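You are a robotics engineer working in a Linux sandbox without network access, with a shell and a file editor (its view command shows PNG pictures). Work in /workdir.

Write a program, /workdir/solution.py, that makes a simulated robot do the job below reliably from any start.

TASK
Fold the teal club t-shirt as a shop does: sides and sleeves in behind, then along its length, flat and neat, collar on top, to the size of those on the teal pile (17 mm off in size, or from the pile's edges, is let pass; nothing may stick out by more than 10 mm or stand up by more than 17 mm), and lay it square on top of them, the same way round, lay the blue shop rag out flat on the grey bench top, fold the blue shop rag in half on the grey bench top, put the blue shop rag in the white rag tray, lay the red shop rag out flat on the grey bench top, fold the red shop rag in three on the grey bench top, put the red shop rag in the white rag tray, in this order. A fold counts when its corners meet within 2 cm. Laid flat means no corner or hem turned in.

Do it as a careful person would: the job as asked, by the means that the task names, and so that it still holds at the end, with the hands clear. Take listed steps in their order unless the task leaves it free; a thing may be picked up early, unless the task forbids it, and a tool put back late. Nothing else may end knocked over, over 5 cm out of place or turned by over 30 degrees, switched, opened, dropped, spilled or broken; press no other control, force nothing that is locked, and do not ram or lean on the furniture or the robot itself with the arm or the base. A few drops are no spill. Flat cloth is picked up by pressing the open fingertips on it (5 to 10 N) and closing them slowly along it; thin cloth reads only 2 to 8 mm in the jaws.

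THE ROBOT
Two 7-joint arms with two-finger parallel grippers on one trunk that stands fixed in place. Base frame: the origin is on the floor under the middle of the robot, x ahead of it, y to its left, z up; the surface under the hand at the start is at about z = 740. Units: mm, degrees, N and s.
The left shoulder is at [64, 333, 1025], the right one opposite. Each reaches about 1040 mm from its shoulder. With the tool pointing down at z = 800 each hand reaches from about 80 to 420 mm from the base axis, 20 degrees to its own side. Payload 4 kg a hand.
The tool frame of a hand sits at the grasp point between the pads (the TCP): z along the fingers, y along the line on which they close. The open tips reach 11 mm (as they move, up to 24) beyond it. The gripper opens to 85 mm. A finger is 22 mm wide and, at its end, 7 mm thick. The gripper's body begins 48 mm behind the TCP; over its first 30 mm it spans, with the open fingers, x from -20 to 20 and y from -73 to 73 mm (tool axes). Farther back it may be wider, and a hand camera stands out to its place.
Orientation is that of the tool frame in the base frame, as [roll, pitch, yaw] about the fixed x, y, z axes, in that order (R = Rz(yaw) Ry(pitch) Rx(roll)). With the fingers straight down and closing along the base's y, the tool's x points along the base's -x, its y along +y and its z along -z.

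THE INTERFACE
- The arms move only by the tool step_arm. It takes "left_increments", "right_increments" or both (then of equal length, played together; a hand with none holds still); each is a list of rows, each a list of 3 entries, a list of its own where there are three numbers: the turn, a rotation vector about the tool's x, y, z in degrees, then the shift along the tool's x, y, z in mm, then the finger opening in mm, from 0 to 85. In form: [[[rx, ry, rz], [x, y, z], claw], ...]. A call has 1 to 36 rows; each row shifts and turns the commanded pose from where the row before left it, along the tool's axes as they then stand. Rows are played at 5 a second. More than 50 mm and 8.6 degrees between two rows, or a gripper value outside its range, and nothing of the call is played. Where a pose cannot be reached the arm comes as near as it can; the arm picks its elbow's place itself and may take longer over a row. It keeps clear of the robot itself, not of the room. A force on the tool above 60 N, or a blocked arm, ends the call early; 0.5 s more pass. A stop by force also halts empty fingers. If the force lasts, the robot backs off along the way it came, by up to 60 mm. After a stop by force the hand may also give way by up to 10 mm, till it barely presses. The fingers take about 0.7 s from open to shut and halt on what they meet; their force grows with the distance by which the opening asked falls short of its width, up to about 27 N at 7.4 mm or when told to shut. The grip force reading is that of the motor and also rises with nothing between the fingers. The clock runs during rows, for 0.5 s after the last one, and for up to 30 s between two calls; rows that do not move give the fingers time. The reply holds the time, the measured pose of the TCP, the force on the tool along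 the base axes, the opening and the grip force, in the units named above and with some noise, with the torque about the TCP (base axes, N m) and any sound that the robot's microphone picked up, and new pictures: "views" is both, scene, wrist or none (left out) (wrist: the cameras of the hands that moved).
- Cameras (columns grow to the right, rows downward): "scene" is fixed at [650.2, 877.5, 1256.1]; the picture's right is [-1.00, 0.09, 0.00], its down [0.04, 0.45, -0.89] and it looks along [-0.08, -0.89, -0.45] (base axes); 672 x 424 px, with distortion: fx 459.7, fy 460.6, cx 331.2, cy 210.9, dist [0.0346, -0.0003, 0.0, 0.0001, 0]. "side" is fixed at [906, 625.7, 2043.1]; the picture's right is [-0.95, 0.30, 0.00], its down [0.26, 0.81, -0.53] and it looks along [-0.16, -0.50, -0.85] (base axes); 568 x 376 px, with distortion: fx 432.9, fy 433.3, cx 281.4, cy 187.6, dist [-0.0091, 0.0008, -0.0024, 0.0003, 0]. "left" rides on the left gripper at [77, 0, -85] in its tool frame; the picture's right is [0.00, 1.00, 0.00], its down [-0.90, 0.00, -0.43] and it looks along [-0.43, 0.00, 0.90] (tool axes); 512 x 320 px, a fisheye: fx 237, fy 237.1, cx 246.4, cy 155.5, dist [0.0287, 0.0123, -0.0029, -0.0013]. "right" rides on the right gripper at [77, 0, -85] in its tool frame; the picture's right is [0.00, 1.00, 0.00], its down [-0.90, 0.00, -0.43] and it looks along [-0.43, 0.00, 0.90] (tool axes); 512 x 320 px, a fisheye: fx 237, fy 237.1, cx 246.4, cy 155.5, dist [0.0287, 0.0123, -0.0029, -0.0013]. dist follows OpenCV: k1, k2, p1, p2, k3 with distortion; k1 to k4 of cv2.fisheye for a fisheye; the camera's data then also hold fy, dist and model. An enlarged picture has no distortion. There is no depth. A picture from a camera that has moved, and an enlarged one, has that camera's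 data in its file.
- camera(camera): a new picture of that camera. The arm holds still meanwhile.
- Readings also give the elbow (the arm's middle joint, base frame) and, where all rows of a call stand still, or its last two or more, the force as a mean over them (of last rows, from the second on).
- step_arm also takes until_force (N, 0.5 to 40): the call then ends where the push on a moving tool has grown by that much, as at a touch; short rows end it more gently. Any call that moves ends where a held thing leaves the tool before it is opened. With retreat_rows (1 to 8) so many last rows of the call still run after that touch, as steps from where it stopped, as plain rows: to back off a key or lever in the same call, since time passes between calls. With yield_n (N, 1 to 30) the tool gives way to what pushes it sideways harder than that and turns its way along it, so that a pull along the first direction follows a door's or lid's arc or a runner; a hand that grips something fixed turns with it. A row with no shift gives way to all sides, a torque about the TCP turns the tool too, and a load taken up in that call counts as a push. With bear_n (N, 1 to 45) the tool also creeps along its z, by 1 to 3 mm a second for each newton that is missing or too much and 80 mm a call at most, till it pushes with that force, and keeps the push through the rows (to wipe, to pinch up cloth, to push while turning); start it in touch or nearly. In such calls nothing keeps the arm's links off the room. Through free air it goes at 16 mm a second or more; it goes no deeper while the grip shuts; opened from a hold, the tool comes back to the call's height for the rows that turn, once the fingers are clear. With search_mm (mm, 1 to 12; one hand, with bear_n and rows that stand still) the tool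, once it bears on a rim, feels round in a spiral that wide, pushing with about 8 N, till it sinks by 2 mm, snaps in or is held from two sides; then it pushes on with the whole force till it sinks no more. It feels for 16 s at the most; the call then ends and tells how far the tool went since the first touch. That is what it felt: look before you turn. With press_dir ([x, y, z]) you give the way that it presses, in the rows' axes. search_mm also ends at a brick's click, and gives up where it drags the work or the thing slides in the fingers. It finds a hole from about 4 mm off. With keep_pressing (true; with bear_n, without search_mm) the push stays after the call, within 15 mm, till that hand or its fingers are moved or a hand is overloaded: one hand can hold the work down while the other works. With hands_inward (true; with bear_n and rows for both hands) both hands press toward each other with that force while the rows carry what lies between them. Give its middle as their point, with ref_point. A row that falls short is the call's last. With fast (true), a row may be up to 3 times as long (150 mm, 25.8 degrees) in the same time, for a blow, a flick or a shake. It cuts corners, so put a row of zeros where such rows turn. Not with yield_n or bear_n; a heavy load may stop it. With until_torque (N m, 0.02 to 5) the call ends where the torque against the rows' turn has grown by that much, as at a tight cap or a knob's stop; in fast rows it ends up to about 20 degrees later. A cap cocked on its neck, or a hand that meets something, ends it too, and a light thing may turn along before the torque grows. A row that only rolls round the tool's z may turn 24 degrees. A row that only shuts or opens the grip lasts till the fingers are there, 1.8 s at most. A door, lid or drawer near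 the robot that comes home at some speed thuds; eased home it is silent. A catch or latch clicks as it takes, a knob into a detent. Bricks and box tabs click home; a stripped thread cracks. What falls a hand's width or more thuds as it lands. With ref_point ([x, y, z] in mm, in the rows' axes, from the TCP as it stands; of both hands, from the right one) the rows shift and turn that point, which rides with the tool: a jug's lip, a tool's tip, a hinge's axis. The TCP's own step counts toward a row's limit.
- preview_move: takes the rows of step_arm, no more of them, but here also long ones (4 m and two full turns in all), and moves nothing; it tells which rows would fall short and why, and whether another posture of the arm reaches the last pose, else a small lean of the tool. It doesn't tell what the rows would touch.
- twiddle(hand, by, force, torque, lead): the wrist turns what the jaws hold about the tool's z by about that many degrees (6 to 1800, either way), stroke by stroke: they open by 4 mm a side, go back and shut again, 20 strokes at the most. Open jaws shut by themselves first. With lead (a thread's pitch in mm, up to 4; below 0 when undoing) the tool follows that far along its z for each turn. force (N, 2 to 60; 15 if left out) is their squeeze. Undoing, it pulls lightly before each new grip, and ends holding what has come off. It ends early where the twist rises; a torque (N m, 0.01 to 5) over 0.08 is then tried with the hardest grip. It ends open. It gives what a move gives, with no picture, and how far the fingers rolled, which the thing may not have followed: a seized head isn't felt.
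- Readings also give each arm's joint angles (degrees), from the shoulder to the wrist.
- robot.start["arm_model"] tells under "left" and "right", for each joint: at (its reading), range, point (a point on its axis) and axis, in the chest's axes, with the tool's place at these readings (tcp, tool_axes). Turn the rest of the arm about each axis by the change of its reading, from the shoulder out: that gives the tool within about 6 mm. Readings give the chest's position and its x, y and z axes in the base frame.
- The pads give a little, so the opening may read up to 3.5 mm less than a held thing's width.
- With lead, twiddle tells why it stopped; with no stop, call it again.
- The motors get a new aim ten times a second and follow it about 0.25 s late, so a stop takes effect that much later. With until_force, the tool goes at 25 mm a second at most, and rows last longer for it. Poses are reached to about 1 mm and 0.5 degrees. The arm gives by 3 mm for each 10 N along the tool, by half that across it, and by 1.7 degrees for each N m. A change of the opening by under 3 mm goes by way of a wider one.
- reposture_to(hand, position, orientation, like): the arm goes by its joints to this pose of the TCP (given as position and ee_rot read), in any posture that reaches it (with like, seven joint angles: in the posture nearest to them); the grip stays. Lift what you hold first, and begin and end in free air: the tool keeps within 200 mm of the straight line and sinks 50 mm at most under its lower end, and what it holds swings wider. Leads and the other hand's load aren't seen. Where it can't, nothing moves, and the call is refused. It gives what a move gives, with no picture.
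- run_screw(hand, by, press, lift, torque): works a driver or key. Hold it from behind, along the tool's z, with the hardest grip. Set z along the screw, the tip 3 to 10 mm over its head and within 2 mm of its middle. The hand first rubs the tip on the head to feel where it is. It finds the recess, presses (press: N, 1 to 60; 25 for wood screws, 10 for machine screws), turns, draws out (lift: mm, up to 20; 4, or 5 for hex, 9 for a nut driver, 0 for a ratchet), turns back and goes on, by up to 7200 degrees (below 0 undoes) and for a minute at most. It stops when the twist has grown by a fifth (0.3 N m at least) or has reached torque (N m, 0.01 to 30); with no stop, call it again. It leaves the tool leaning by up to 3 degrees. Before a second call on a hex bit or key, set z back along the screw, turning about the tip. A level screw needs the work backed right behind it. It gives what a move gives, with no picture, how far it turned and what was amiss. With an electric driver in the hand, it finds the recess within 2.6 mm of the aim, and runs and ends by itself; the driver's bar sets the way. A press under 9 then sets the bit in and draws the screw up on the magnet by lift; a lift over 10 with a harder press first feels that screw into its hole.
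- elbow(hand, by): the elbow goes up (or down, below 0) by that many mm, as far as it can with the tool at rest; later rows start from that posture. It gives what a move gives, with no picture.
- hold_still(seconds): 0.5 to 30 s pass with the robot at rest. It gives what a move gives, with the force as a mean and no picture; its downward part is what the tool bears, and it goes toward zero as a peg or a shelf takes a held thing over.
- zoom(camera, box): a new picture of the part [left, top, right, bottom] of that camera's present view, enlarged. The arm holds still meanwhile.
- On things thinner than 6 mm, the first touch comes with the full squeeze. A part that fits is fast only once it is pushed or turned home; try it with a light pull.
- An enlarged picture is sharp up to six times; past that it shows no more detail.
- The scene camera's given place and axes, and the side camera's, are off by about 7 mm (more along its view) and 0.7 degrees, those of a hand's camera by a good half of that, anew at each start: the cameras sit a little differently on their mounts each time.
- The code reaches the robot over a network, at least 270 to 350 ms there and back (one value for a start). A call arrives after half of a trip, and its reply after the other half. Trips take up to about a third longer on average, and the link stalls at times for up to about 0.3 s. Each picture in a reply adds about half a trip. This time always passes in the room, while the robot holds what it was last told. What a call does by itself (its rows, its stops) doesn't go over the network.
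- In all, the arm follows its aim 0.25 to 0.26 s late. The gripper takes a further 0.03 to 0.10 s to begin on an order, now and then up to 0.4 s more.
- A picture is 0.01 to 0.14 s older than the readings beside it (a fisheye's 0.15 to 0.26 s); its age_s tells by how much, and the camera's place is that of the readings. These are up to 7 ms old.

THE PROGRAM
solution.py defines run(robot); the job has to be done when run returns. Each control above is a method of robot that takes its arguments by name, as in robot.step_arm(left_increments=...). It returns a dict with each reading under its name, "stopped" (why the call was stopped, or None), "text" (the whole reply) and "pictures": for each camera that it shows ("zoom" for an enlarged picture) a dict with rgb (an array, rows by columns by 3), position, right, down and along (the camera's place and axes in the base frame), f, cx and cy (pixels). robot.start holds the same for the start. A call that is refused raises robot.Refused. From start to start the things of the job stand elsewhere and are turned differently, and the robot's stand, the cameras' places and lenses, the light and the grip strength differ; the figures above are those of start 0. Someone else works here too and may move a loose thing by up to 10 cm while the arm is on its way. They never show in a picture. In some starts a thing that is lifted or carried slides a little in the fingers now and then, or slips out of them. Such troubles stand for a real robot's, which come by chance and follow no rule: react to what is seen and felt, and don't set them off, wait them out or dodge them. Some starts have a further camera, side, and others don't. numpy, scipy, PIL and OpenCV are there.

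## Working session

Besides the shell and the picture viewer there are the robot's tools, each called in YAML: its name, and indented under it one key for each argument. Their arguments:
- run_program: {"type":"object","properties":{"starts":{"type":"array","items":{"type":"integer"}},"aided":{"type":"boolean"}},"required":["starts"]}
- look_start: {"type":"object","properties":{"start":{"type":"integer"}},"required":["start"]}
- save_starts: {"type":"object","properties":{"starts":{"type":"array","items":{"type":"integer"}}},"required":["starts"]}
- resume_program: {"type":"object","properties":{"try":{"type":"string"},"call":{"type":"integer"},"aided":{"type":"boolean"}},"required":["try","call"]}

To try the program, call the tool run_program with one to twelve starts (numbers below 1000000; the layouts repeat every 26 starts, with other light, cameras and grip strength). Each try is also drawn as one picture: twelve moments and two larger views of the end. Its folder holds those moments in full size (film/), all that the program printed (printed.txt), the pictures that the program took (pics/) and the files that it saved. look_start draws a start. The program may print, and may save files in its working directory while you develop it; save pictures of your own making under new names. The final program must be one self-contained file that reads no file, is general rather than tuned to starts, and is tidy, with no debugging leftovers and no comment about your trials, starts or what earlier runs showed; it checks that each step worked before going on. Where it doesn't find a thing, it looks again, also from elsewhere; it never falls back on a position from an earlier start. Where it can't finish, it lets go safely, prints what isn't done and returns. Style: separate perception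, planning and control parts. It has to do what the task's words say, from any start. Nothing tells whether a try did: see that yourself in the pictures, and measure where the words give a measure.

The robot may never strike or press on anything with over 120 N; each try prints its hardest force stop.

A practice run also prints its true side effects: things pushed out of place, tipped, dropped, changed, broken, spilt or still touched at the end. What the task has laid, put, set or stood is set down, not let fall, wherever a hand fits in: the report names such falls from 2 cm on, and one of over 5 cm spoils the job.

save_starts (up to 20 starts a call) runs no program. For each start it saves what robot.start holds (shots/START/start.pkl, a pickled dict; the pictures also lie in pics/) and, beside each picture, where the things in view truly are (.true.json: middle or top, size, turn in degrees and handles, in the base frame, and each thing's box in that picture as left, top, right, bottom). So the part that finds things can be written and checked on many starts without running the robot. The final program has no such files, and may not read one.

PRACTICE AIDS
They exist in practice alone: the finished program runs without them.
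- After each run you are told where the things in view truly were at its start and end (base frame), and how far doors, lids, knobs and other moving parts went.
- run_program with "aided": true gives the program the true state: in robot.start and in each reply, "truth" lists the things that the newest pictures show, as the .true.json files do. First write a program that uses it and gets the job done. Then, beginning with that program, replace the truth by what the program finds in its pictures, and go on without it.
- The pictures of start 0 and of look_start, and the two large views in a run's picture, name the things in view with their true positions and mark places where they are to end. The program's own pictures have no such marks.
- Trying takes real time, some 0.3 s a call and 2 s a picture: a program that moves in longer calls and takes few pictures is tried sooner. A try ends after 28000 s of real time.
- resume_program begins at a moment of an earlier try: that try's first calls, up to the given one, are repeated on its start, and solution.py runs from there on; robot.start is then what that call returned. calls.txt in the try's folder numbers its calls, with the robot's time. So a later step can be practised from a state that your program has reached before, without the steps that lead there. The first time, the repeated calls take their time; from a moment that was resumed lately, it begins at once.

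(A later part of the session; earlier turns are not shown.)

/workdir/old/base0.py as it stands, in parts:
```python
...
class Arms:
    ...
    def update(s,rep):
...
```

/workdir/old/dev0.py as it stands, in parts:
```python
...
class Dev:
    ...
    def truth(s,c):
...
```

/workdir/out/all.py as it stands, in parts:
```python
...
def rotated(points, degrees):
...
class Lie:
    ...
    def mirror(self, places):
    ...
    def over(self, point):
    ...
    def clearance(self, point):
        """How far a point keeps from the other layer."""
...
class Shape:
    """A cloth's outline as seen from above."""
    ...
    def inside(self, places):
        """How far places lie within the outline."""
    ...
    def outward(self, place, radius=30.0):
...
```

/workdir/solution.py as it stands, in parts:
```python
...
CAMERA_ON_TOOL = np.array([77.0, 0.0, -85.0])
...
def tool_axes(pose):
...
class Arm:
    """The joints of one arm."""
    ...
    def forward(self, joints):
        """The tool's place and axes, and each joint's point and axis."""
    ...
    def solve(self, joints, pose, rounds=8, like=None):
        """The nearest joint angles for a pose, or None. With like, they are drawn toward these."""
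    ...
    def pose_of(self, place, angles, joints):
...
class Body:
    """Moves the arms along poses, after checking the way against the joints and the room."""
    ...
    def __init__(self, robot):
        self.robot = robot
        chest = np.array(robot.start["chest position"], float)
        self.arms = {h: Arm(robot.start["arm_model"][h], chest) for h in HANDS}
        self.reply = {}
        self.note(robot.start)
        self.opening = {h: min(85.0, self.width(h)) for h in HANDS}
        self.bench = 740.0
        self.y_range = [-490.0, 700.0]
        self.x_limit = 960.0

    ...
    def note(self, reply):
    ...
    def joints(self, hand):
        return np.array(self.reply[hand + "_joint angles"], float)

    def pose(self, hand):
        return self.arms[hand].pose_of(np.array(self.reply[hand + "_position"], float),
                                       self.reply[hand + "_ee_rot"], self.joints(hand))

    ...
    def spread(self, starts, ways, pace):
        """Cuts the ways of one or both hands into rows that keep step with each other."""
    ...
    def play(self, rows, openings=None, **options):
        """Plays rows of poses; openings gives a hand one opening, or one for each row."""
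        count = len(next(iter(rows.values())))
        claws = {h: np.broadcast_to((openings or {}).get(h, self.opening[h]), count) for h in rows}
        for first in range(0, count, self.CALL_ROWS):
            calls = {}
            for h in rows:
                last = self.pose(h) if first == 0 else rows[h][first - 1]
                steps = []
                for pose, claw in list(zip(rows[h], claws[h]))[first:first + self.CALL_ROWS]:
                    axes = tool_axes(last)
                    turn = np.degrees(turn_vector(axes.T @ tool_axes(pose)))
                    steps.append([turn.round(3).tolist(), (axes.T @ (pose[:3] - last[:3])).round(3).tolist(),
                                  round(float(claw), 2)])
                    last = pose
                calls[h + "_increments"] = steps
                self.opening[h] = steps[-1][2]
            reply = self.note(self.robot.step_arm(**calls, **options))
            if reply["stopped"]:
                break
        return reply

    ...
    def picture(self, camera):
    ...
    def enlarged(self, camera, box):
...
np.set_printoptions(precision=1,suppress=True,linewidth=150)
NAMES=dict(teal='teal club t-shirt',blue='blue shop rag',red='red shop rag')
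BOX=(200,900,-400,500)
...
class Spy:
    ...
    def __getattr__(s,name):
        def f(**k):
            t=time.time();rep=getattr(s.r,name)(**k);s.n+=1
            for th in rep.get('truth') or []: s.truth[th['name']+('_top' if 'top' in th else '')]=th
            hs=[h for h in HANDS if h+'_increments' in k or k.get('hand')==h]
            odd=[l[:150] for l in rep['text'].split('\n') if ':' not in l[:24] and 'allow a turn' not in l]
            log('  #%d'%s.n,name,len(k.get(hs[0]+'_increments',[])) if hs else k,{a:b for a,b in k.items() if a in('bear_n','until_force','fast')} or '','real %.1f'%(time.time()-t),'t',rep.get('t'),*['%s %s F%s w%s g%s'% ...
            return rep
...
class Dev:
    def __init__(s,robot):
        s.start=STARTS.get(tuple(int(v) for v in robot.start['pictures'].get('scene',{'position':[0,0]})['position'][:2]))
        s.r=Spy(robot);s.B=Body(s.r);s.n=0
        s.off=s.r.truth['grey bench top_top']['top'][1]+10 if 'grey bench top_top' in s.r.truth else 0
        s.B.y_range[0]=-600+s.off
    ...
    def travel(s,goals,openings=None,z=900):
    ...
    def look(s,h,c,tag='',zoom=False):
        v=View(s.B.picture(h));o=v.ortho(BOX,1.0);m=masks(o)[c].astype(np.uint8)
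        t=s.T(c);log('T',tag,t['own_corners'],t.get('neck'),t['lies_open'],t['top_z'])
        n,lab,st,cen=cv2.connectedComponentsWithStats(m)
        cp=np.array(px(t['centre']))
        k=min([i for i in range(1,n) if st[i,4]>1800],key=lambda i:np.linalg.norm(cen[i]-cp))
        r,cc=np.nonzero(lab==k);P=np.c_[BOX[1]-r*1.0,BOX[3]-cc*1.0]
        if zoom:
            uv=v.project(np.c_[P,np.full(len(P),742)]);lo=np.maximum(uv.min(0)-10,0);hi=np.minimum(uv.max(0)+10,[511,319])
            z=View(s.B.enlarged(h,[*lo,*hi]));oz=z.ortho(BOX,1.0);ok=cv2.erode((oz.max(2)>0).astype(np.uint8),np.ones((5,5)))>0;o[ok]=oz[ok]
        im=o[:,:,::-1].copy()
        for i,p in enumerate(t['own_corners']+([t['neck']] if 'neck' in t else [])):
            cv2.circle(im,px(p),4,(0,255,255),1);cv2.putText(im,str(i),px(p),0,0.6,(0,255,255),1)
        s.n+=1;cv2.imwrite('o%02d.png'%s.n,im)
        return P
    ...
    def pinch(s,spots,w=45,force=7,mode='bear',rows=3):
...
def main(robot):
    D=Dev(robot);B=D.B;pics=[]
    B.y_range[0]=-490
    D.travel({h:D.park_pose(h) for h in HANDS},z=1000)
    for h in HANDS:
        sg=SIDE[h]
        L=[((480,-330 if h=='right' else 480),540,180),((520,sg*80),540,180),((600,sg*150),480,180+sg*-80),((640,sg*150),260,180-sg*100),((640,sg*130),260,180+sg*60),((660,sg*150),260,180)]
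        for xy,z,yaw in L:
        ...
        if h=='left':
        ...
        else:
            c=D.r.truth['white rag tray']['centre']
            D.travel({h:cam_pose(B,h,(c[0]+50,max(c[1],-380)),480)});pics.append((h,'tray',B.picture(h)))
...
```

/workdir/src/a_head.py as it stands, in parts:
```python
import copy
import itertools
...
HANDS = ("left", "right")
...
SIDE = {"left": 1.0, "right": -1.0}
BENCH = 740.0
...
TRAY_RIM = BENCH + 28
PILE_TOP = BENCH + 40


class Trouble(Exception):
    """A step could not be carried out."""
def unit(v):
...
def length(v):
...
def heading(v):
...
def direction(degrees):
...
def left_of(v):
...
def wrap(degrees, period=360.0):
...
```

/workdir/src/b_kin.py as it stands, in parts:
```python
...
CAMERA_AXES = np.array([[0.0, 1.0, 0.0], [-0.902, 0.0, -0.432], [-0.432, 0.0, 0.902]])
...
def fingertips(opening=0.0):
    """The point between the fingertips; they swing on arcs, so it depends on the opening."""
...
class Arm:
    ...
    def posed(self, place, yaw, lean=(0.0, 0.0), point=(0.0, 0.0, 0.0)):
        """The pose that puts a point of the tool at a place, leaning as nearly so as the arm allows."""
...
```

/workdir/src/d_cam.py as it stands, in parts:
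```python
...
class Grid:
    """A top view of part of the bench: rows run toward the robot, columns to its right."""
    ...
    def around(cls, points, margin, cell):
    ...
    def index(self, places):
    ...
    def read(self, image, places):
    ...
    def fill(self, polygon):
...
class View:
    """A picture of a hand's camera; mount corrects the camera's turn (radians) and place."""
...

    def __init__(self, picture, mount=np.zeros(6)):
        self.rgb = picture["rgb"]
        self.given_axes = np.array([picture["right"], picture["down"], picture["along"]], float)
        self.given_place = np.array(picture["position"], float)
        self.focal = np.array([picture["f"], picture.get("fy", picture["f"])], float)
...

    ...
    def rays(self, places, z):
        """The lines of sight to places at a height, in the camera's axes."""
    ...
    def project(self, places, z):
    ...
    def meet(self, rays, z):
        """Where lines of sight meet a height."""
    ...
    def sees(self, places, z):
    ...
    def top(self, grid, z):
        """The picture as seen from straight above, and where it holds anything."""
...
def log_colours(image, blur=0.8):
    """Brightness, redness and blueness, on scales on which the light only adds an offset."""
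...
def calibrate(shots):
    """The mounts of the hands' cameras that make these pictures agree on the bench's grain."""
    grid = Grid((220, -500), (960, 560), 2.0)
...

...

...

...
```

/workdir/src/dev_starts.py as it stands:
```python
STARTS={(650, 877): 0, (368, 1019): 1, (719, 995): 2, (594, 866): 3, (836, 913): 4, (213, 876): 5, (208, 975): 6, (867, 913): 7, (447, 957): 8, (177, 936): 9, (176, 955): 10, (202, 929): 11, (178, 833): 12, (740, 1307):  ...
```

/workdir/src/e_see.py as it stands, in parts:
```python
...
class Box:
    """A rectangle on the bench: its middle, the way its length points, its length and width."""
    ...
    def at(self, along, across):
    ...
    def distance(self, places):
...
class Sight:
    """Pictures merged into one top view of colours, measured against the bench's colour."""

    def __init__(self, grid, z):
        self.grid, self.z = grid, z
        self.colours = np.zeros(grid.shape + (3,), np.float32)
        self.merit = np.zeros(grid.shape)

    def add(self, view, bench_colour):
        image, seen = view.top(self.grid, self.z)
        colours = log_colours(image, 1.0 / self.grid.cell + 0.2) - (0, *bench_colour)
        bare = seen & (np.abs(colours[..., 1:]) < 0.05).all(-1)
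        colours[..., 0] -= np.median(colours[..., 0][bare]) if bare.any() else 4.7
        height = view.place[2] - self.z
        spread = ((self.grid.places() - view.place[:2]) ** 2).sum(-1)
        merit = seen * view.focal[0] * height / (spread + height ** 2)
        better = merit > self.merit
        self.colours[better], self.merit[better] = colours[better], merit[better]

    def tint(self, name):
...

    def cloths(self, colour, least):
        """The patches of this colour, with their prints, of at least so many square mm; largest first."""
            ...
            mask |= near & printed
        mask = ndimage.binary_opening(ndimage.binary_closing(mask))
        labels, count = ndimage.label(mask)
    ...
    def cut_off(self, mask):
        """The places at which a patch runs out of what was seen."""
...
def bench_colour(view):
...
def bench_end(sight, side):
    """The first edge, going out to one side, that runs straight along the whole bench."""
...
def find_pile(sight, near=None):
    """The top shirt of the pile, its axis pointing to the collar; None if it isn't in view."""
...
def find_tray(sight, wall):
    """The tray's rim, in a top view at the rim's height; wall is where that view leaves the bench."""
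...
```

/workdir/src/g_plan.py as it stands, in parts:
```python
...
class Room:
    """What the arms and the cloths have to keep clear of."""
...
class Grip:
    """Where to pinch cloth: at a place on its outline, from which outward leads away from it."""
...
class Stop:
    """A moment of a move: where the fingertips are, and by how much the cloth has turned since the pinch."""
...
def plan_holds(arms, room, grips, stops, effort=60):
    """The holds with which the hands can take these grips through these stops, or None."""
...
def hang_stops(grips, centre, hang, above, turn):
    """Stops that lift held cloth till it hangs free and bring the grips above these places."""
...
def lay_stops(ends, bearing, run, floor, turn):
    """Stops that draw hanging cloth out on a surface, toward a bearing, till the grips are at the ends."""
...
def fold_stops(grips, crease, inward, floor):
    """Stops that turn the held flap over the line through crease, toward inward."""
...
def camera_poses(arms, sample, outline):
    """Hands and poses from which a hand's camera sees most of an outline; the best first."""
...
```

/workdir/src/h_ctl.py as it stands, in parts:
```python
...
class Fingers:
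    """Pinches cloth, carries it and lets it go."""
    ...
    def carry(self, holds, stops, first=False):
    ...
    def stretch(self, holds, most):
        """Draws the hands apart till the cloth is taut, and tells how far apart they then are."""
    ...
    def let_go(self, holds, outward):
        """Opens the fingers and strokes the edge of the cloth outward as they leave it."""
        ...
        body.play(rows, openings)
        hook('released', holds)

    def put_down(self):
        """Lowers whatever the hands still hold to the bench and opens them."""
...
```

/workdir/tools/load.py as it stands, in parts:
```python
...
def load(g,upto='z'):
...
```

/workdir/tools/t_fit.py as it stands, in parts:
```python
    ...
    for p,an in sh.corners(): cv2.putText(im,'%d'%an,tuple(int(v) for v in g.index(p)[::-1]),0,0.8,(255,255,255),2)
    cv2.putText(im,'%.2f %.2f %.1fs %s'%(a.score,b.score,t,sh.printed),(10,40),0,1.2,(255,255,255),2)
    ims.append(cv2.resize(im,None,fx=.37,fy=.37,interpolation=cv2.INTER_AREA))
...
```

```bash
cd /workdir; python3 - <<'E'
s=open('/workdir/src/e_see.py').read()
s=s.replace('''        self.merit = np.zeros(grid.shape)

    def add(self, view, bench_colour):
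        image, seen = view.top(self.grid, self.z)
        colours = log_colours(image, 1.0 / self.grid.cell + 0.2) - (0, *bench_colour)
''','''        self.merit = np.zeros(grid.shape)
        self.slant = np.zeros(grid.shape + (2,))
        for view in views:
            self.add(view)

    def add(self, view):
        image, seen = view.top(self.grid, self.z)
        colours = log_colours(image, 1.0 / self.grid.cell + 0.2) - (0, *view.bench_colour)
''').replace("def __init__(self, grid, z):","def __init__(self, grid, z, views):")
s=s.replace('''        spread = ((self.grid.places() - view.place[:2]) ** 2).sum(-1)
        merit = seen * view.focal[0] * height / (spread + height ** 2)
        better = merit > self.merit
        self.colours[better], self.merit[better] = colours[better], merit[better]
''','''        slant = (view.place[:2] - self.grid.places()) / height
        merit = seen * view.focal[0] / height / (1 + (slant ** 2).sum(-1))
        better = merit > self.merit
        self.colours[better], self.merit[better], self.slant[better] = colours[better], merit[better], slant[better]

    def taken_by(self, box, top):
        """Where the pictures show a box of this height."""
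        places = self.grid.places()
        return (box.distance(places) < 14) | (box.distance(places + self.slant * (top - self.z)) < 6)
''')
s=s.replace('''    def cloths(self, colour, least):''','''    def cloths(self, colour, least, without=False):''')
s=s.replace("ndimage.binary_opening(ndimage.binary_closing(mask))","ndimage.binary_opening(ndimage.binary_closing(mask) & ~np.asarray(without))")
open('/workdir/src/e_see.py','w').write(s)
s=open('/workdir/src/d_cam.py').read()
s=s.replace("def __init__(self, picture, mount=np.zeros(6)):\n        self.rgb = picture[\"rgb\"]","def __init__(self, picture, mount=np.zeros(6), bench_colour=(0.0, 0.0)):\n        self.rgb, self.bench_colour = picture[\"rgb\"], bench_colour")
open('/workdir/src/d_cam.py','w').write(s)
E
cat > src/i_eyes.py <<'E'


class Eyes:
    """Takes the hands' cameras to where they are needed and keeps the room up to date."""

    WHOLE = Grid((170, -760), (1010, 860), 3.0)
    SEARCH = [Box(centre, (1, 0), (380, 520)).outline()
              for centre in itertools.product((430, 760), (0, 400, -350))]

    def __init__(self, body):
        self.body, self.room = body, body.room
        self.mounts, self.colours, self.sample = {}, {}, None

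    def view(self, hand, picture):
        return View(picture, self.mounts[hand], self.colours[hand])

    def survey(self):
        """Looks over the bench, calibrates the cameras and finds everything."""
        body, room, shots = self.body, self.room, []
        for x, ys, height, turn in ((480, (460, -330), 540, 0), (620, (290, -290), 480, 80), (660, (200, -200), 270, -50)):
            yaws = {h: 180 - turn * SIDE[h] for h in HANDS}
            body.travel({h: body.arms[h].posed((x, y, BENCH + height), yaws[h], -10 * direction(yaws[h]), CAMERA_ON_TOOL)
                         for h, y in zip(HANDS, ys)}, dict.fromkeys(HANDS, 85))
            shots += [(h, body.picture(h)) for h in HANDS]
        self.mounts = calibrate(shots)
        self.colours = {h: bench_colour(View(picture)) for h, picture in shots[2:4]}
        views = [self.view(*shot) for shot in shots]
        self.sample = views[0]
        room.left = bench_end(Sight(self.WHOLE, BENCH, views[:1]), 1)
        room.right = bench_end(Sight(self.WHOLE, BENCH, views[1:2]), -1)
        self.note_pile(views[0])
        self.note_tray(views[1])
        if not room.pile:
            self.search("pile", self.note_pile)
        if not room.tray:
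            self.search("tray", self.note_tray)
        sight = Sight(self.WHOLE, BENCH + 3, views[:4])
        for cloth in CLOTHS:
            mask = self.patch(sight, cloth)
            if mask is not None:
                room.cloths[cloth] = Shape(sight, mask)

    def glance(self, outline):
        """A view of as much of an outline as can be seen at once, and the hand that has it."""
        for hand, pose in camera_poses(self.body.arms, self.sample, outline)[:6]:
            try:
                self.body.travel({hand: pose}, dict.fromkeys(HANDS, 85))
            except Trouble:
                continue
            return hand, self.view(hand, self.body.picture(hand))
        raise Trouble("no camera can be brought there")

    def closer(self, hand, view, outline, z):
        """An enlarged view of an outline."""
        spots = view.project(outline, z)
        size = np.array(view.rgb.shape[1::-1]) - 1
        box = [*np.clip(spots.min(0) - 10, 0, size - 40), *np.clip(spots.max(0) + 10, 40, size)]
        return self.view(hand, self.body.enlarged(hand, box))

    def search(self, name, note, first=()):
        for outline in [*first, *self.SEARCH]:
            hand, view = self.glance(outline)
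            if note(view):
                return hand, view
        raise Trouble(f"the {name} is not to be found")

    def note_pile(self, view):
        known = self.room.pile
        found = find_pile(Sight(self.WHOLE, PILE_TOP, [view]), known.centre if known else None)
        if found and view.sees(found.outline(5), PILE_TOP).all() and np.abs(found.size - PILE_SIZE).max() < 22:
            self.room.pile = found
            return True
        return False

    def note_tray(self, view):
        wall = view.meet(view.rays((400.0, self.room.right), BENCH), TRAY_RIM)[1]
        found = find_tray(Sight(self.WHOLE, TRAY_RIM, [view]), wall)
        if found and view.sees(found.outline(), TRAY_RIM).sum() >= 3:
            self.room.tray = found
            return True
        return False

    def pile(self):
        hand, view = self.search("pile", self.note_pile, [self.room.pile.outline(50)] * 2)
        box = self.room.pile
        close = self.closer(hand, view, box.outline(20), PILE_TOP)
        self.room.pile = find_pile(Sight(Grid.around(box.outline(), 40, 1.0), PILE_TOP, [view, close])) or box
        return self.room.pile

    def tray(self):
        self.search("tray", self.note_tray, [self.room.tray.outline(30)] * 2)
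        return self.room.tray

    def patch(self, sight, cloth, with_pile=False):
        places = sight.grid.places()
        without = (places[..., 1] > self.room.left + 60) | (places[..., 1] < self.room.right - 30)
        if cloth == "teal" and not with_pile:
            without |= sight.taken_by(self.room.pile, PILE_TOP)
        found = sight.cloths(cloth, 4000, without)
        return found[0] if found else None

    def look(self, cloth, expected=None, z=BENCH + 3, with_pile=False):
        """The shape of a cloth, from as many views as it takes to see all of it."""
        if expected is None and cloth in self.room.cloths:
            expected = self.room.cloths[cloth].rim
        areas = list(self.SEARCH) if expected is None else [Box.around(expected, (1, 0)).outline(25), *self.SEARCH]
        views, outline = [], None
        for _ in range(len(areas) + 2):
            if outline is None and not areas:
                break
            hand, view = self.glance(areas.pop(0) if outline is None else outline)
            views.append(view)
            sight = Sight(self.WHOLE, z, views)
            mask = self.patch(sight, cloth, with_pile)
            if mask is None:
                continue
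            cut, points = sight.cut_off(mask), sight.grid.points(mask)
            if len(cut) and len(views) < 4:
                outline = Box.around(cut, (1, 0)).outline(70)
                continue
            views.append(self.closer(hand, view, points, z))
            sight = Sight(Grid.around(points, 70, 1.0), z, views)
            mask = self.patch(sight, cloth, with_pile)
            if mask is not None:
                self.room.cloths[cloth] = Shape(sight, mask)
                hook('look', cloth, self.room.cloths[cloth], views)
                return self.room.cloths[cloth]
        raise Trouble(f"the {CLOTHS[cloth]} is not to be found")
E
python3 - <<'E'
s=open('/workdir/src/a_head.py').read()
s=s.replace('PILE_TOP = BENCH + 40\n','PILE_SIZE = (217.0, 179.0)\nPILE_TOP = BENCH + 40\nCLOTHS = {"teal": "teal t-shirt", "blue": "blue rag", "red": "red rag"}\n')
open('/workdir/src/a_head.py','w').write(s)
E
cat > src/j_moves.py <<'E'


# ======================================================================================
# The job
# ======================================================================================

def outline_points(polygon, step=40.0):
    """Points along a polygon's sides, and a few within."""
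    sides = [np.linspace(a, b, 1 + int(length(b - a) / step), endpoint=False) for a, b in zip(polygon, np.roll(polygon, -1, 0))]
    rim = np.concatenate(sides)
    return np.concatenate([rim, (rim[::3] + rim.mean(0)) / 2])


def within_reach(place):
    return np.clip(place, (270, -420), (790, 560))


class Worker:
    """The moves that the job is made of. Each returns the outline in which the cloth should then lie."""

    def __init__(self, robot):
        self.room = Room()
        self.body = Body(robot, self.room)
        self.eyes = Eyes(self.body)
        self.fingers = Fingers(self.body)

    def holds(self, grips, stops):
        return plan_holds(self.body.arms, self.room, grips, stops)

    def move(self, holds, stops, outward):
        self.fingers.pinch(holds, stops)
        self.fingers.carry(holds, stops, first=True)
        self.fingers.let_go(holds, outward)

    def draw_out(self, cloth, shape, tips, hang, home, bearings):
        """Lifts a cloth by the first of these tips that a hand can take, and lays it down drawn out long."""
        footprint = outline_points(np.array([(0, 30), (0, -30), (-hang / 2, -110), (-hang, -80), (-hang, 80), (-hang / 2, 110)]))

        def bother(places, bearing):
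            return 0.3 * np.linalg.norm(places - direction(bearing) * hang / 2 - home, axis=1)

        placings = list(itertools.islice(self.room.placings(cloth, footprint, bearings, bother), 4))
        for tip in tips:
            grips = [Grip(tip, shape.outward(tip), closings=(0, 45, -45, 90), opening=40, depth=32)]
            for end, bearing in placings:
                above = within_reach(end - direction(bearing) * (hang + V['drag1']))
                stops = hang_stops(grips, shape.centre, hang, above[None], 0)
                stops += lay_stops(end[None], bearing, length(end - above), BENCH, 0)
                holds = self.holds(grips, stops)
                if holds:
                    hook('plan', 'draw_out', grips, holds, stops)
                    self.move(holds, stops, [direction(bearing)])
                    return end + rotated(footprint, bearing), end
        raise Trouble(f"no hand can take the {CLOTHS[cloth]}")

    def lay_out(self, cloth, shape, grips, span, footprint, home, lead=None, wanted=None):
        """Lifts a cloth by two grips, draws it taut and lays it down with the grips ahead.

        The footprint is the cloth as it should lie behind the grips. lead is the way that the
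        cloth must go, as it lies now, for the right face to come up; wanted is the best bearing.
        """
        hang, middle = -footprint[:, 0].min(), footprint.mean(0)
        line = unit(grips[0].edge - grips[1].edge)
        footprint = outline_points(footprint)

        def turn_for(bearing):
            if lead is None:
                return wrap(bearing - heading(left_of(line)), 180)
            return wrap(bearing - heading(left_of(line) * np.sign(left_of(line) @ lead)))

        def bother(places, bearing):
            behind = places - direction(bearing) * (hang + 20)
            askew = abs(wrap(bearing, 180)) * 0.8 if wanted is None else abs(wrap(bearing - wanted)) * 1.5
            return (0.3 * np.linalg.norm(places + rotated(middle, bearing) - home, axis=1) + askew
                    + 0.6 * np.linalg.norm(behind - within_reach(behind), axis=1)
                    + 0.6 * np.linalg.norm(places - np.clip(places, (300, -300), (680, 330)), axis=1)
                    + 4 * max(abs(turn_for(bearing)) - 100, 0))

        for end, bearing in itertools.islice(self.room.placings(cloth, footprint, range(0, 360, 15), bother), 8):
            turn, way = turn_for(bearing), direction(bearing)
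            above = within_reach(end - way * (hang + V['drag2']))
            apart = np.outer((0.5, -0.5), rotated(line, turn))
            first = min(span - 25, length(grips[0].edge - grips[1].edge) + 40)
            rising = hang_stops(grips, shape.centre, hang, above + apart * first, turn)

            def laying(width):
                start = Stop(above + apart * width, rising[-1].heights, turn)
                return [start] + lay_stops(end + apart * width, bearing, length(end - above), BENCH, turn)

            holds = self.holds(grips, rising + laying(span))
            if holds:
                hook('plan', 'lay_out', grips, holds, rising + laying(span))
                self.fingers.pinch(holds, rising + laying(span))
                self.fingers.carry(holds, rising, first=True)
                width = self.fingers.stretch(holds, span + 70) - V['slack']
                hook('span', span, width)
                self.fingers.carry(holds, laying(width))
                self.fingers.let_go(holds, [unit(way + V['splay'] * side) for side in 2 * apart])
                return end + rotated(footprint, bearing)
        raise Trouble(f"the hands cannot lay the {CLOTHS[cloth]} out")

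    def fold(self, grips, crease, inward, floor):
        """Turns the flap with these grips over the line through crease."""
        stops = fold_stops(grips, crease, inward, floor)
        holds = self.holds(grips, stops)
        if not holds:
            raise Trouble("the hands cannot make the fold")
        hook('plan', 'fold', grips, holds, stops)
        self.move(holds, stops, [inward] * len(grips))

    def transfer(self, grips, trailing, depth, end, bearing, floor):
        """Takes a folded cloth by one edge, and lays it down with that edge's middle at end, toward a bearing."""
        turn, way = wrap(bearing - heading(-trailing)), direction(bearing)
        held = np.array([grip.held for grip in grips])
        edge = np.mean([grip.edge for grip in grips], axis=0)
        ends = end + rotated(held - edge, turn)
        hang = depth - V['held']
        stops = hang_stops(grips, edge + trailing * depth / 2, hang + 45, ends - way * (hang + V['drag3']), turn)
        stops += [Stop(ends - way * (hang + V['drag3']), floor + hang + 8, turn, pace=20)]
        lean = np.tile(-V['lean'] * way, (len(ends), 1))
        stops += [Stop(ends - way * hang * back, floor + V['low'] + hang * up, turn, pace=20, lean=share * lean)
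                  for back, up, share in ((0.6, 0.72, 0.4), (0.2, 0.3, 1), (0, 0, 1))]
        holds = self.holds(grips, stops)
        if not holds:
            raise Trouble("the hands cannot carry the cloth there")
        hook('plan', 'transfer', grips, holds, stops)
        self.move(holds, stops, [way] * len(grips))
E
cat > src/k_job.py <<'E'


def farthest_tips(shape, place, count=4):
    """The outline's tips that lie farthest from a place, well apart from each other."""
    tips = []
    for point in shape.rim[np.argsort(-np.linalg.norm(shape.rim - place, axis=1))]:
        if len(tips) < count and all(length(point - tip) > 70 for tip in tips):
            tips.append(point)
    return tips


def two_ends(shape):
    first = farthest_tips(shape, shape.centre, 1)[0]
    second = farthest_tips(shape, first, 1)[0]
    return farthest_tips(shape, second, 1)[0], second


def corner_grip(shape, lie, corner, outward, **options):
    way = lie.way(corner, outward)
    return Grip(shape.tip(lie.at(corner), way, 35), way, **options)


def edge_grip(shape, lie, point, outward, **options):
    way = lie.way(point, outward)
    return Grip(shape.edge(lie.at(point), way, 35), way, **options)


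def is_free(shape, lie, point):
    """Whether a point of the pattern's outline shows where it should, clear of the other layer."""
    return lie.clearance(point) > 12 and abs(shape.inside(lie.at(point))) < 28


def shoulder(across):
    half = np.array(SHIRT_HALF[3:6], float)
    return np.array([np.interp(abs(across), half[:, 1], half[:, 0]), across])


class Job(Worker):
    HOME = np.array([520.0, 20.0])

    def open_shirt(self, shape, last_held):
        """One move toward having the shirt flat, face down and with its collar to the robot."""
        flat, creased = shape.fit(SHIRT)
        lie = creased if creased.score > flat.score + 0.035 else flat
        hook('fit', shape, lie, flat, creased)
        shoulders = [shoulder(V['U']), shoulder(-V['U'])]
        hems = [np.array([431.0, 157.0]), np.array([431.0, -157.0])]
        if lie.score > 0.82:
            for pair, ahead in ((shoulders, -1), (hems, 1)):
                if all(is_free(shape, lie, p) for p in pair) and lie.over(pair[0]) == lie.over(pair[1]):
                    face_up = shape.printed == (lie.over(pair[0]) == lie.over((150, 0)))
                    lead = lie.way(pair[0], (ahead, 0)) * (-1 if face_up else 1)
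                    if ahead < 0:
                        grips = [edge_grip(shape, lie, p, (-1, 0.45 * np.sign(p[1])), closings=V['closings']) for p in pair]
                    else:
                        grips = [corner_grip(shape, lie, p, (1, np.sign(p[1])), closings=V['closings']) for p in pair]
                    footprint = (SHIRT - (pair[0][0], 0)) * ahead
                    return self.lay_out("teal", shape, grips, 2 * pair[0][1] - 10, footprint, self.HOME, lead,
                                        180 if ahead < 0 else 0), None
        ends = two_ends(shape)
        span = length(ends[0] - ends[1])
        if span > 465 and last_held is not None:
            grips = [Grip(tip, shape.outward(tip), closings=(0, 45, -45, 90), opening=40, depth=32) for tip in ends]
            footprint = np.array([(0, 265), (0, -265), (-300, -150), (-300, 150)], float)
            return self.lay_out("teal", shape, grips, span - 10, footprint, self.HOME), None
        tips = farthest_tips(shape, shape.centre if last_held is None else last_held)
        return self.draw_out("teal", shape, tips, 520, self.HOME + (60, 0), (90, 270, 75, 105, 255, 285))

    def open_rag(self, cloth, shape, last_held):
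        """One move toward having a rag flat."""
        flat, creased = shape.fit(RAG)
        lie = creased if creased.score > flat.score + 0.035 else flat
        hook('fit', shape, lie, flat, creased)
        footprint = RAG - (RAG_SIDE / 2, 0)
        home = self.HOME - (50, 0)
        if lie.score > 0.84:
            pairs = [pair for pair in zip(RAG, np.roll(RAG, 1, 0)) if all(is_free(shape, lie, p) for p in pair)]
            if pairs:
                pair = min(pairs, key=lambda pair: abs(wrap(heading(lie.at(pair[0]) - lie.at(pair[1])) - 90, 180))
                           + 5 * max(abs(shape.inside(lie.at(p))) for p in pair))
                grips = [corner_grip(shape, lie, p, p, closings=V['closings']) for p in pair]
                return self.lay_out(cloth, shape, grips, RAG_SIDE - 20, footprint, home), None
        ends = two_ends(shape)
        if last_held is not None and length(ends[0] - ends[1]) > 335:
            held, far = sorted(ends, key=lambda end: length(end - last_held))
            corners = [(abs(length(place - held) - RAG_SIDE + 10) + 0.5 * abs(angle - 90), place)
                       for place, angle in shape.corners(135) if length(place - far) > 60 and length(place - held) > 215]
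            if corners:
                other = min(corners, key=lambda entry: entry[0])[1]
            else:
                other = shape.rim[np.argmin(np.abs(np.linalg.norm(shape.rim - far, axis=1) - 90)
                                            - 0.2 * np.linalg.norm(shape.rim - held, axis=1))]
            grips = [Grip(tip, shape.outward(tip), closings=(0, 45, -45, 90)) for tip in (held, other)]
            return self.lay_out(cloth, shape, grips, length(held - other), footprint, home), None
        tips = farthest_tips(shape, shape.centre if last_held is None else last_held)
        return self.draw_out(cloth, shape, tips, 385, self.HOME + (20, 0), (90, 270, 75, 105, 255, 285))

    def clear_pile(self):
        """Takes any rag that lies on the pile or against it out of the way."""
        for cloth in ("blue", "red"):
            for _ in range(3):
                shape = self.room.cloths.get(cloth)
                if shape and self.room.pile.distance(shape.rim).min() > 45:
                    break
                shape = self.eyes.look(cloth)
                tips = [tip for tip in farthest_tips(shape, self.room.pile.centre) if self.room.pile.distance(tip) > 45]
                expected, _ = self.draw_out(cloth, shape, tips, 330, np.array([800.0, self.room.left - 200]), range(0, 360, 30))
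                self.eyes.look(cloth, expected)
E
cat > src/z_dev.py <<'E'


import pickle,traceback,os
np.set_printoptions(precision=1,suppress=True,linewidth=170)
V=dict(w=30,depth=20,inset=9,held=14,lean=0,low=3,wipe=0,rise=0,wrel=30,taut=1.5,slack=14,splay=0.5,drag1=140,drag2=70,drag3=10,U=135,closings=(0,30,-30,60,-60,90),snap=False)
NAMES=dict(teal='teal club t-shirt',blue='blue shop rag',red='red shop rag')
LOG=open('log.txt','w');D=dict(n=0,k=0)
def log(*a): print(*a,file=LOG,flush=True)
class Spy:
    def __init__(s,r): s.r=r;s.start=r.start;s.Refused=r.Refused;s.n=0;s.t=0;s.truth={}
    def __getattr__(s,name):
        def f(**k):
            t=time.time();rep=getattr(s.r,name)(**k);s.n+=1;s.t=rep.get('t') or s.t
            for th in rep.get('truth') or []: s.truth[th['name']+('_top' if 'top' in th else '')]=th
            hs=[h for h in HANDS if h+'_increments' in k or k.get('hand')==h]
            odd=[l[:150] for l in rep['text'].split('\n') if ':' not in l[:24] and 'allow a turn' not in l and name not in('camera','zoom')]
            log('  #%d'%s.n,name,len(k.get(hs[0]+'_increments',[])) if hs else k.get('camera'),{a:b for a,b in k.items() if a in('bear_n','until_force','fast')} or '','t',rep.get('t') or '',*['%s %s F%s w%s g%s'%(h[0],np.round(rep[h+'_position']).astype(int),np.array(rep[h+'_force']),rep[h+'_width'],rep[h+'_gripper_force']) for h in hs if h+'_position' in rep],*odd)
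            return rep
        return f
def shown(s):
    c=s.colours;g=c[...,0]-(c[...,1]+c[...,2])/3+4.9
    return np.ascontiguousarray((np.clip(np.exp(np.stack([g+c[...,2],g,g+c[...,1]],-1))-3,0,255)*(s.merit>0)[...,None]).astype(np.uint8))
DG=Grid((200,-450),(900,650),1.25)
def poly(P,col=(0,255,255),closed=True): cv2.polylines(D['im'],[(DG.index(np.array(P))[:,::-1]*8).astype(np.int32)],closed,col,1,cv2.LINE_AA,3)
def text(t,row=0): cv2.putText(D['im'],t,(8,60+26*row),0,0.8,(255,255,255),2)
def save(): cv2.imwrite('o%02d.jpg'%D['n'],D['im'],[cv2.IMWRITE_JPEG_QUALITY,92])
def hook(kind,*a):
    J=D['J'];R=D['R']
    if kind=='look':
        cloth,shape,views=a;D['n']+=1;D['im']=shown(Sight(DG,shape.sight.z,views));t=R.truth.get(NAMES[cloth])
        log('LOOK',D['n'],cloth,'t',R.t,'area %.0f'%shape.area,'views',len(views),*([t['own_corners'],t.get('neck'),'open',t['lies_open'],'top',t['top_z']] if t else []))
        if t: text('top %d open %.2f'%(t['top_z']-740,t['lies_open']),1)
        for b in (J.room.pile,J.room.tray): poly(b.outline(),(200,200,200))
        s=shape.sight;pickle.dump(dict(cloth=cloth,corner=s.grid.corner,z=s.z,colours=cv2.imencode('.jpg',shown(s),[cv2.IMWRITE_JPEG_QUALITY,96])[1],mask=np.packbits(shape.mask),shape=s.grid.shape,truth=t),open('s%02d.pkl'%D['n'],'wb'))
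        save()
    elif kind=='fit':
        shape,lie,flat,creased=a;log('FIT flat %.3f creased %.3f'%(flat.score,creased.score),shape.printed)
        text('%.2f %.2f'%(flat.score,creased.score))
        if lie.score>0.8:
            P=lie.spread(lie.pattern);poly(P)
            if lie.creased: poly(lie.mirror(P),(255,0,255))
        save()
    elif kind=='plan':
        name,grips,holds,stops=a
        log('PLAN',name,*['%s %s -> %s'%(h.hand,h.pinch,h.pose(stops[-1])) for h in holds]);text(name,2)
        for h in holds:
            t=h.pinch[:3]+tool_axes(h.pinch)@fingertips(h.grip.opening);c=direction(h.pinch[3]+90);col=(0,255,0) if h.hand=='left' else (0,120,255)
            for sg in(1,-1): poly(Box(t[:2]+sg*c*(h.grip.opening/2+3.5),c,(7,22)).outline(),col)
            poly([s.places[h.index] for s in stops[-3:]],col,False)
        save()
    elif kind in('hover','pinched','laid','released'):
        if V['snap'] and kind!='hover':
            h=a[0][0].hand;p=J.body.picture(h);D['k']+=1;im=p['rgb'][90:290,146:346,::-1].copy();cv2.putText(im,'%d %s'%(D['n'],kind),(2,12),0,0.4,(0,255,255));cv2.imwrite('w%02d.jpg'%D['k'],im)
    else: log(kind.upper(),*a)
def run(robot):
    D['start']=STARTS.get(tuple(int(v) for v in robot.start['pictures'].get('scene',{'position':[0,0]})['position'][:2]))
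    D['R']=Spy(robot);D['J']=Job(D['R'])
    try: main(D['J'],D['start'])
    except Exception: log(traceback.format_exc());print(traceback.format_exc()[-200:])
E
cat > tools/mock.py <<'E'
"""Kinematic mock with origami cloth: python3 tools/mock.py start (runs solution.py in out/mock_START)"""
import sys,os,pickle,inspect,time,numpy as np,cv2
from scipy.spatial.transform import Rotation as Ro
S=int(sys.argv[1]);src=open('/workdir/solution.py').read()
os.makedirs(f'/workdir/out/mock_{S}',exist_ok=True);os.chdir(f'/workdir/out/mock_{S}');os.system('rm -f *')
G={};exec(compile(src,'/workdir/solution.py','exec'),G);globals().update({k:v for k,v in G.items() if k not in('S','src','run','os','D')})
T=pickle.load(open('/workdir/out/layouts.pkl','rb'))[S];off=T['grey bench top_top']['top'][1]+10
PILES={0:(369,433,-77),1:(505,532,-82),3:(452,399,-98),5:(407,396,-95),7:(379,468,-62),8:(465,477,-90),9:(390,484,-85),11:(406,486,-119),14:(421,488,-90),15:(498,536,-94),16:(464,480,-77),19:(406,483,-107)}
rng=np.random.default_rng(S);p=PILES.get(S,(rng.uniform(370,500),390+off+rng.uniform(0,45),rng.uniform(-119,-62)))
pile=Box(p[:2],direction(p[2]+90),(217,179));t=T['white rag tray'];tray=Box(t['centre'][:2],direction(t['yaw']),(330,200))
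COL=dict(teal=(70,110,113),blue=(72,90,135),red=(180,78,75))
class Cloth:
    def __init__(s,c):
        P=SHIRT if c=='teal' else RAG;g=Grid.around(P,3,1.5);s.m=g.points(g.fill(P));s.c=c;s.z=742
        s.p=np.array(T[NAMES[c]]['centre'][:2])+rotated(s.m-s.m.mean(0),40+S*0)*0.42;s.up=np.ones(len(s.m),bool);s.lay=np.zeros(len(s.m))
        s.pink=(np.linalg.norm(s.m-(150,0),axis=1)<36)&(c=='teal')
C={c:Cloth(c) for c in COL};TG=Grid((0,-900),(1200,1000),2.)
noise=cv2.GaussianBlur(rng.normal(0,1,TG.shape).astype(np.float32),(0,0),2.5)*25
def layers():
    P=TG.places();im=np.dstack([120+noise]*3);im[(P[...,1]<-630+off)|(P[...,1]>610+off)|(P[...,0]>1020)]=(170,150,140);im[P[...,0]<200]=40
    out=[(740,im,None)];im2=np.zeros_like(im);m2=TG.fill(tray.outline());im2[m2]=(180,168,163);out.append((768,im2,m2))
    im3=np.zeros_like(im);m3=TG.fill(pile.outline());im3[m3]=COL['teal'];im3[np.linalg.norm(P-pile.at(-43,0),axis=-1)<33]=(220,150,168);out.append((780,im3,m3))
    for c in C.values():
        im=np.zeros(TG.shape+(3,),np.float32);m=np.zeros(TG.shape,bool);o=np.argsort(c.lay,kind='stable');i=np.clip(np.round(TG.index(c.p[o])).astype(int),0,np.array(TG.shape)-1)
        im[i[:,0],i[:,1]]=np.where((c.pink&c.up)[o,None],(220,150,168),COL[c.c]);m[i[:,0],i[:,1]]=1
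        h=ndimage.binary_closing(m,iterations=2)&~m;im[h]=COL[c.c];out.append((c.z,im,m|h))
    return out
class Robot:
    class Refused(Exception): pass
    def __init__(s):
        s.start=pickle.load(open(f'/workdir/shots/{S}/start.pkl','rb'));s.arm={h:Arm(s.start['arm_model'][h],np.array(s.start['chest position'])) for h in HANDS}
        s.q={h:np.array(s.start[h+'_joint angles'],float) for h in HANDS};s.w=dict.fromkeys(HANDS,85.);s.t=0;s.held={};s.tex=None
        s.pic=s.start['pictures']['left']
    def fk(s,h): return s.arm[h].forward(s.q[h])[:2]
    def tip(s,h): p,A=s.fk(h);return p+A[:,2]*24
    def reply(s,**k):
        r=dict(t=round(s.t,1),stopped=None,text='',pictures={})
        for h in HANDS:
            p,A=s.fk(h);r.update({h+'_position':p.round(1).tolist(),h+'_ee_rot':Ro.from_matrix(A).as_euler('xyz',True).tolist(),h+'_joint angles':s.q[h].tolist(),h+'_force':[0,0,0],h+'_width':3. if h in s.held else s.w[h],h+'_gripper_force':0})
        r.update(k);return r
    def step_arm(s,left_increments=None,right_increments=None,bear_n=None,until_force=None,**k):
        R={h:r for h,r in zip(HANDS,(left_increments,right_increments)) if r};n=len(next(iter(R.values())));assert n<=36
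        cmd={h:list(s.fk(h)) for h in R};s.t+=1.0+(2 if bear_n else 0)
        for i in range(n):
            s.t+=0.2
            for h in R:
                rv,sh,w=R[h][i];assert length(rv)<=8.6*(3 if k.get('fast') else 1) and length(sh)<=50*(3 if k.get('fast') else 1) and 0<=w<=85,(rv,sh,w)
                cmd[h][0]=cmd[h][0]+cmd[h][1]@sh;cmd[h][1]=cmd[h][1]@Ro.from_rotvec(rv,degrees=True).as_matrix()
                pose=s.arm[h].pose_of(cmd[h][0],Ro.from_matrix(cmd[h][1]).as_euler('xyz',True),s.q[h]);q=s.arm[h].solve(s.q[h],pose,20)
                if q is None: print('SHORT',h,pose);return s.reply()
                s.q[h]=q
                if w<1 and s.w[h]>=1 and bear_n:
                    tp=s.tip(h)[:2];c=min(C.values(),key=lambda c:np.linalg.norm(c.p-tp,axis=1).min());d=np.linalg.norm(c.p-tp,axis=1)
                    if d.min()<12: j=(d-0.01*c.lay).argmin();s.held[h]=dict(c=c,j=j,p0=tp,path=[])
                if h in s.held: s.held[h]['path'].append(s.tip(h))
                s.w[h]=w
            if s.held and all(s.w[h]>5 for h in s.held): s.drop()
            if until_force and len(s.held)==2:
                a,b=s.held.values()
                if length(s.tip('left')-s.tip('right'))>length(a['c'].m[a['j']]-b['c'].m[b['j']])+8: return s.reply(stopped='force')
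        return s.reply()
    def drop(s):
        F={f.function:f.frame.f_locals for f in inspect.stack()};H=list(s.held.values());c=H[0]['c'];q=np.array([h['path'][-1][:2] for h in H]);s.held={};s.tex=None
        if 'fold' in F:
            L=F['fold'];d=(c.p-L['crease'])@L['inward'];k=d<0;c.p[k]-=2*d[k,None]*L['inward'];c.up[k]^=True;c.lay[k]=2*c.lay.max()+1-c.lay[k]
        elif 'transfer' in F:
            p0=np.array([h['p0'] for h in H]);c.p=q.mean(0)+rotated(c.p-p0.mean(0),F['transfer']['turn']);c.z=F['transfer']['floor']+4
        elif 'draw_out' in F:
            a=F['draw_out']['bearing'];v=c.m-c.m[H[0]['j']];r=np.linalg.norm(v,axis=1);ph=np.radians(wrap(np.degrees(np.arctan2(v[:,1],v[:,0]))-heading(v.mean(0))))*0.4
            c.p=q[0]+rotated(np.c_[-r*np.cos(ph),-r*np.sin(ph)],a)
        elif 'lay_out' in F and len(H)==2:
            a=direction(F['lay_out']['bearing']);m0,m1=c.m[H[0]['j']],c.m[H[1]['j']];e=unit(m1-m0);E=unit(q[1]-q[0]);u=(c.m-(m0+m1)/2)@e;v=(c.m-m0)@left_of(e)
            small=min((v>0).mean(),(v<0).mean())<0.1;sg=np.sign(v.mean())*np.ones(len(v)) if small else np.where(v>0,1,-1)
            c.p=q.mean(0)+u[:,None]*E-(v*sg)[:,None]*a;c.up=(left_of(E)@(-a)*sg>0)^(len(sys.argv)>2);c.lay=(sg>0)*1.
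        else: c.p=c.p+(q-np.array([h['p0'] for h in H])).mean(0)*0.3
    def reposture_to(s,hand,position,orientation,like): s.q[hand]=np.array(like);s.t+=3;return s.reply()
    def shoot(s,h,pic):
        p,A=s.fk(h);ax=CAMERA_AXES@A.T;pic=dict(pic,position=p+A@CAMERA_ON_TOOL,right=ax[0],down=ax[1],along=ax[2]);H,W=pic['rgb'].shape[:2]
        x,y=np.meshgrid((np.arange(W)-pic['cx'])/pic['f'],(np.arange(H)-pic['cy'])/pic['f']);r=np.hypot(x,y)+1e-9
        if pic.get('model')=='fisheye': th=np.linspace(0,1.4,200);th=np.interp(r,th*np.polyval([*pic['dist'][::-1],1],th**2),th)
        else: th=np.arctan(r)
        ray=np.dstack([x/r*np.sin(th),y/r*np.sin(th),np.cos(th)])@ax;s.tex=s.tex or layers()
        for z,im,m in s.tex:
            i=TG.index(pic['position'][:2]+ray[...,:2]*((z-pic['position'][2])/np.minimum(ray[...,2:],-1e-3)))[...,::-1].astype(np.float32)
            if m is None: out=cv2.remap(im,i,None,1,borderMode=1)
            else: a=cv2.remap(m.astype(np.float32),i,None,1)[...,None];out=out*(1-a)+cv2.remap(im,i,None,1)
        pic['rgb']=out.clip(0,255).astype(np.uint8);return pic
    def camera(s,camera): s.t+=.5;return dict(text='',stopped=None,pictures={camera:s.shoot(camera,s.pic)})
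    def zoom(s,camera,box):
        k=512/max(box[2]-box[0],box[3]-box[1])*0.8;s.t+=.5
        return dict(text='',stopped=None,pictures={'zoom':s.shoot(camera,dict(rgb=np.zeros((512,512,3)),f=237*k,cx=256-k*((box[0]+box[2])/2-246),cy=256-k*((box[1]+box[3])/2-155)))})
t0=time.time();r=Robot();G['run'](r);print('start',S,'sim %.0f s, real %.0f s'%(r.t,time.time()-t0))
E
cat > tools/b.sh <<'E'
#!/bin/bash
cd /workdir; cat src/[a-y]_*.py src/dev_starts.py src/z_dev.py exp/$1.py > solution.py
E
chmod +x tools/b.sh
cat > exp/e7.py <<'E'

def main(J,start):
    J.eyes.survey()
    SH={0:dict(U=135),1:dict(U=110,closings=(60,30,90,0)),14:dict(U=165),8:dict(U=135,wipe=30,wrel=20,rise=1),16:dict(U=150,lean=35,wipe=30,wrel=18),19:dict(U=90,wipe=30,wrel=20,rise=1)}
    RG={3:dict(),5:dict(wipe=30,wrel=20,rise=1),7:dict(lean=35,wipe=30,wrel=18),9:dict(closings=(90,60,-60)),11:dict(w=22,depth=14,held=10),15:dict(w=22,depth=14,held=10,wipe=25,wrel=14,rise=1,low=2)}
    if start in SH:
        V.update(SH[start]);J.clear_pile();exp=held=None
        for i in range(6):
            shape=J.eyes.look('teal',exp)
            f=shape.fit(SHIRT)[0]
            if f.score>0.85 and not shape.printed and abs(wrap(f.angle))<35: hook('fit',shape,f,f,f);break
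            if i==5: break
            V['snap']=held is None and i>0
            try: exp,held=J.open_shirt(shape,held)
            except Trouble as e: log('TROUBLE',e);J.fingers.put_down();exp=held=None
    else:
        V.update(RG.get(start,{}));c='red' if start in(3,7,11) else 'blue';exp=held=None
        sh=J.eyes.look('teal')
        J.draw_out('teal',sh,[sh.centre+unit(sh.rim[0]-sh.centre)*0+farthest_tips(sh,sh.centre)[0]-sh.centre],420,np.array([860.,0.]),(90,270));J.eyes.look('teal',np.array([[700,-200],[900,200],[700,200.]]))
        for i in range(6):
            shape=J.eyes.look(c,exp);V['snap']=held is None and i>0
            if i==5: f=shape.fit(RAG)[0];hook('fit',shape,f,f,f);break
            try: exp,held=J.open_rag(c,shape,held)
            except Trouble as e: log('TROUBLE',e);J.fingers.put_down();exp=held=None
E
sed -i 's/^import copy$/import copy/' src/a_head.py; ls src; tools/b.sh e7; (python3 tools/mock.py 0 & python3 tools/mock.py 3; wait); grep -v '^  #' out/mock_0/log.txt out/mock_3/log.txt | cut -c1-250
```

```text
a_head.py
b_kin.py
d_cam.py
dev_starts.py
e_see.py
f_fit.py
g_plan.py
h_ctl.py
i_eyes.py
j_moves.py
k_job.py
z_dev.py
start 3 sim 181 s, real 9 s
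start 0 sim 152 s, real 12 s
out/mock_0/log.txt:LOOK 1 teal t 20.6 area 25756 views 2
out/mock_0/log.txt:FIT flat 0.380 creased 0.502 True
out/mock_0/log.txt:PLAN draw_out right [316.2  68.4 771.  233.8  -0.   -0. ] -> [575.2 274.4 769.2 233.8  11.7  13.7]
out/mock_0/log.txt:LOOK 2 teal t 56.2 area 57809 views 2
out/mock_0/log.txt:FIT flat 0.482 creased 0.683 True
out/mock_0/log.txt:PLAN lay_out left [579.8 267.  771.  180.9  -0.   -0. ] -> [660.  258.8 766.8 174.9   0.    0. ] right [ 628.6 -194.   771.   186.6   -0.    -0. ] -> [ 660.  -218.8  766.8  180.7    0.     0. ]
out/mock_0/log.txt:SPAN 477.56182665233 457.59906061778673
out/mock_0/log.txt:LOOK 3 teal t 80.8 area 98239 views 2
out/mock_0/log.txt:FIT flat 0.694 creased 0.988 True
out/mock_0/log.txt:PLAN lay_out left [555.1 242.  772.1 206.   -0.   -0. ] -> [ 571.9 -155.1  769.1  110.8    0.   -45. ] right [384.5  37.  772.1 254.5  -0.   -0. ] -> [388.1  11.9 766.8 159.2   0.    0. ]
out/mock_0/log.txt:SPAN 260.0 268.4100625695584
out/mock_0/log.txt:LOOK 4 teal t 122.7 area 143404 views 4
out/mock_0/log.txt:FIT flat 0.992 creased 0.992 False
out/mock_0/log.txt:PLAN lay_out left [384.9  15.9 772.1 110.4  -0.    0. ] -> [380.  150.  766.8  65.6   0.    0. ] right [ 572.  -172.5  772.1  158.8   -0.     0. ] -> [ 380.  -110.   766.8  114.     0.     0. ]
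out/mock_0/log.txt:SPAN 260.0 268.49304898997576
out/mock_0/log.txt:LOOK 5 teal t 151.4 area 142963 views 2
out/mock_0/log.txt:FIT flat 0.992 creased 0.992 False
out/mock_3/log.txt:LOOK 1 teal t 20.6 area 25758 views 2
out/mock_3/log.txt:PLAN draw_out right [344.2  92.4 771.  233.8  -0.   -0. ] -> [826.1 190.5 769.  233.8  37.2  25.3]
out/mock_3/log.txt:LOOK 2 teal t 48.6 area 57852 views 2
out/mock_3/log.txt:LOOK 3 red t 53.4 area 13439 views 2
out/mock_3/log.txt:FIT flat 0.261 creased 0.446 False
out/mock_3/log.txt:PLAN draw_out right [ 655.  -450.6  771.   262.8   -0.    -0. ] -> [538.4 218.1 768.1 262.8   3.9   4.5]
out/mock_3/log.txt:LOOK 4 red t 76.8 area 30126 views 2
out/mock_3/log.txt:FIT flat 0.435 creased 0.693 False
out/mock_3/log.txt:PLAN lay_out left [538.6 215.  772.1 179.9  -0.    0. ] -> [600.  145.6 766.8 199.6   0.    0. ] right [458.6 -14.6 772.1 112.8  -0.    0. ] -> [ 600.  -105.6  766.8  132.5    0.     0. ]
out/mock_3/log.txt:SPAN 251.26239142256935 240.86813666505023
out/mock_3/log.txt:LOOK 5 red t 103.4 area 74282 views 2
out/mock_3/log.txt:FIT flat 0.989 creased 0.990 False
out/mock_3/log.txt:PLAN lay_out left [356.4 176.3 772.1 222.5  -0.   -0. ] -> [600.  146.  766.8 225.5   0.    0. ] right [342.2 -88.2 772.1 132.5  -0.    0. ] -> [ 600.  -106.   766.8  135.5    0.     0. ]
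out/mock_3/log.txt:SPAN 252.0 260.39734457897674
out/mock_3/log.txt:LOOK 6 red t 129.1 area 73979 views 2
out/mock_3/log.txt:FIT flat 1.000 creased 1.000 False
out/mock_3/log.txt:PLAN lay_out left [336.1 150.  772.1 224.9  -0.   -0. ] -> [600.  146.  766.8 224.8   0.    0. ] right [ 336.4 -112.3  772.1  134.9   -0.     0. ] -> [ 600.  -106.   766.8  134.8    0.     0. ]
out/mock_3/log.txt:SPAN 252.0 260.4892760796595
out/mock_3/log.txt:LOOK 7 red t 154.6 area 74525 views 2
out/mock_3/log.txt:FIT flat 1.000 creased 1.000 False
out/mock_3/log.txt:PLAN lay_out left [336.1 152.1 772.1 225.   -0.   -0. ] -> [600.  146.  766.8 225.    0.    0. ] right [ 336.4 -112.3  772.1  135.    -0.     0. ] -> [ 600.  -106.   766.8  135.     0.     0. ]
out/mock_3/log.txt:SPAN 252.0 260.38761335881264
out/mock_3/log.txt:LOOK 8 red t 180.1 area 74525 views 2
out/mock_3/log.txt:FIT flat 1.000 creased 1.000 False
```

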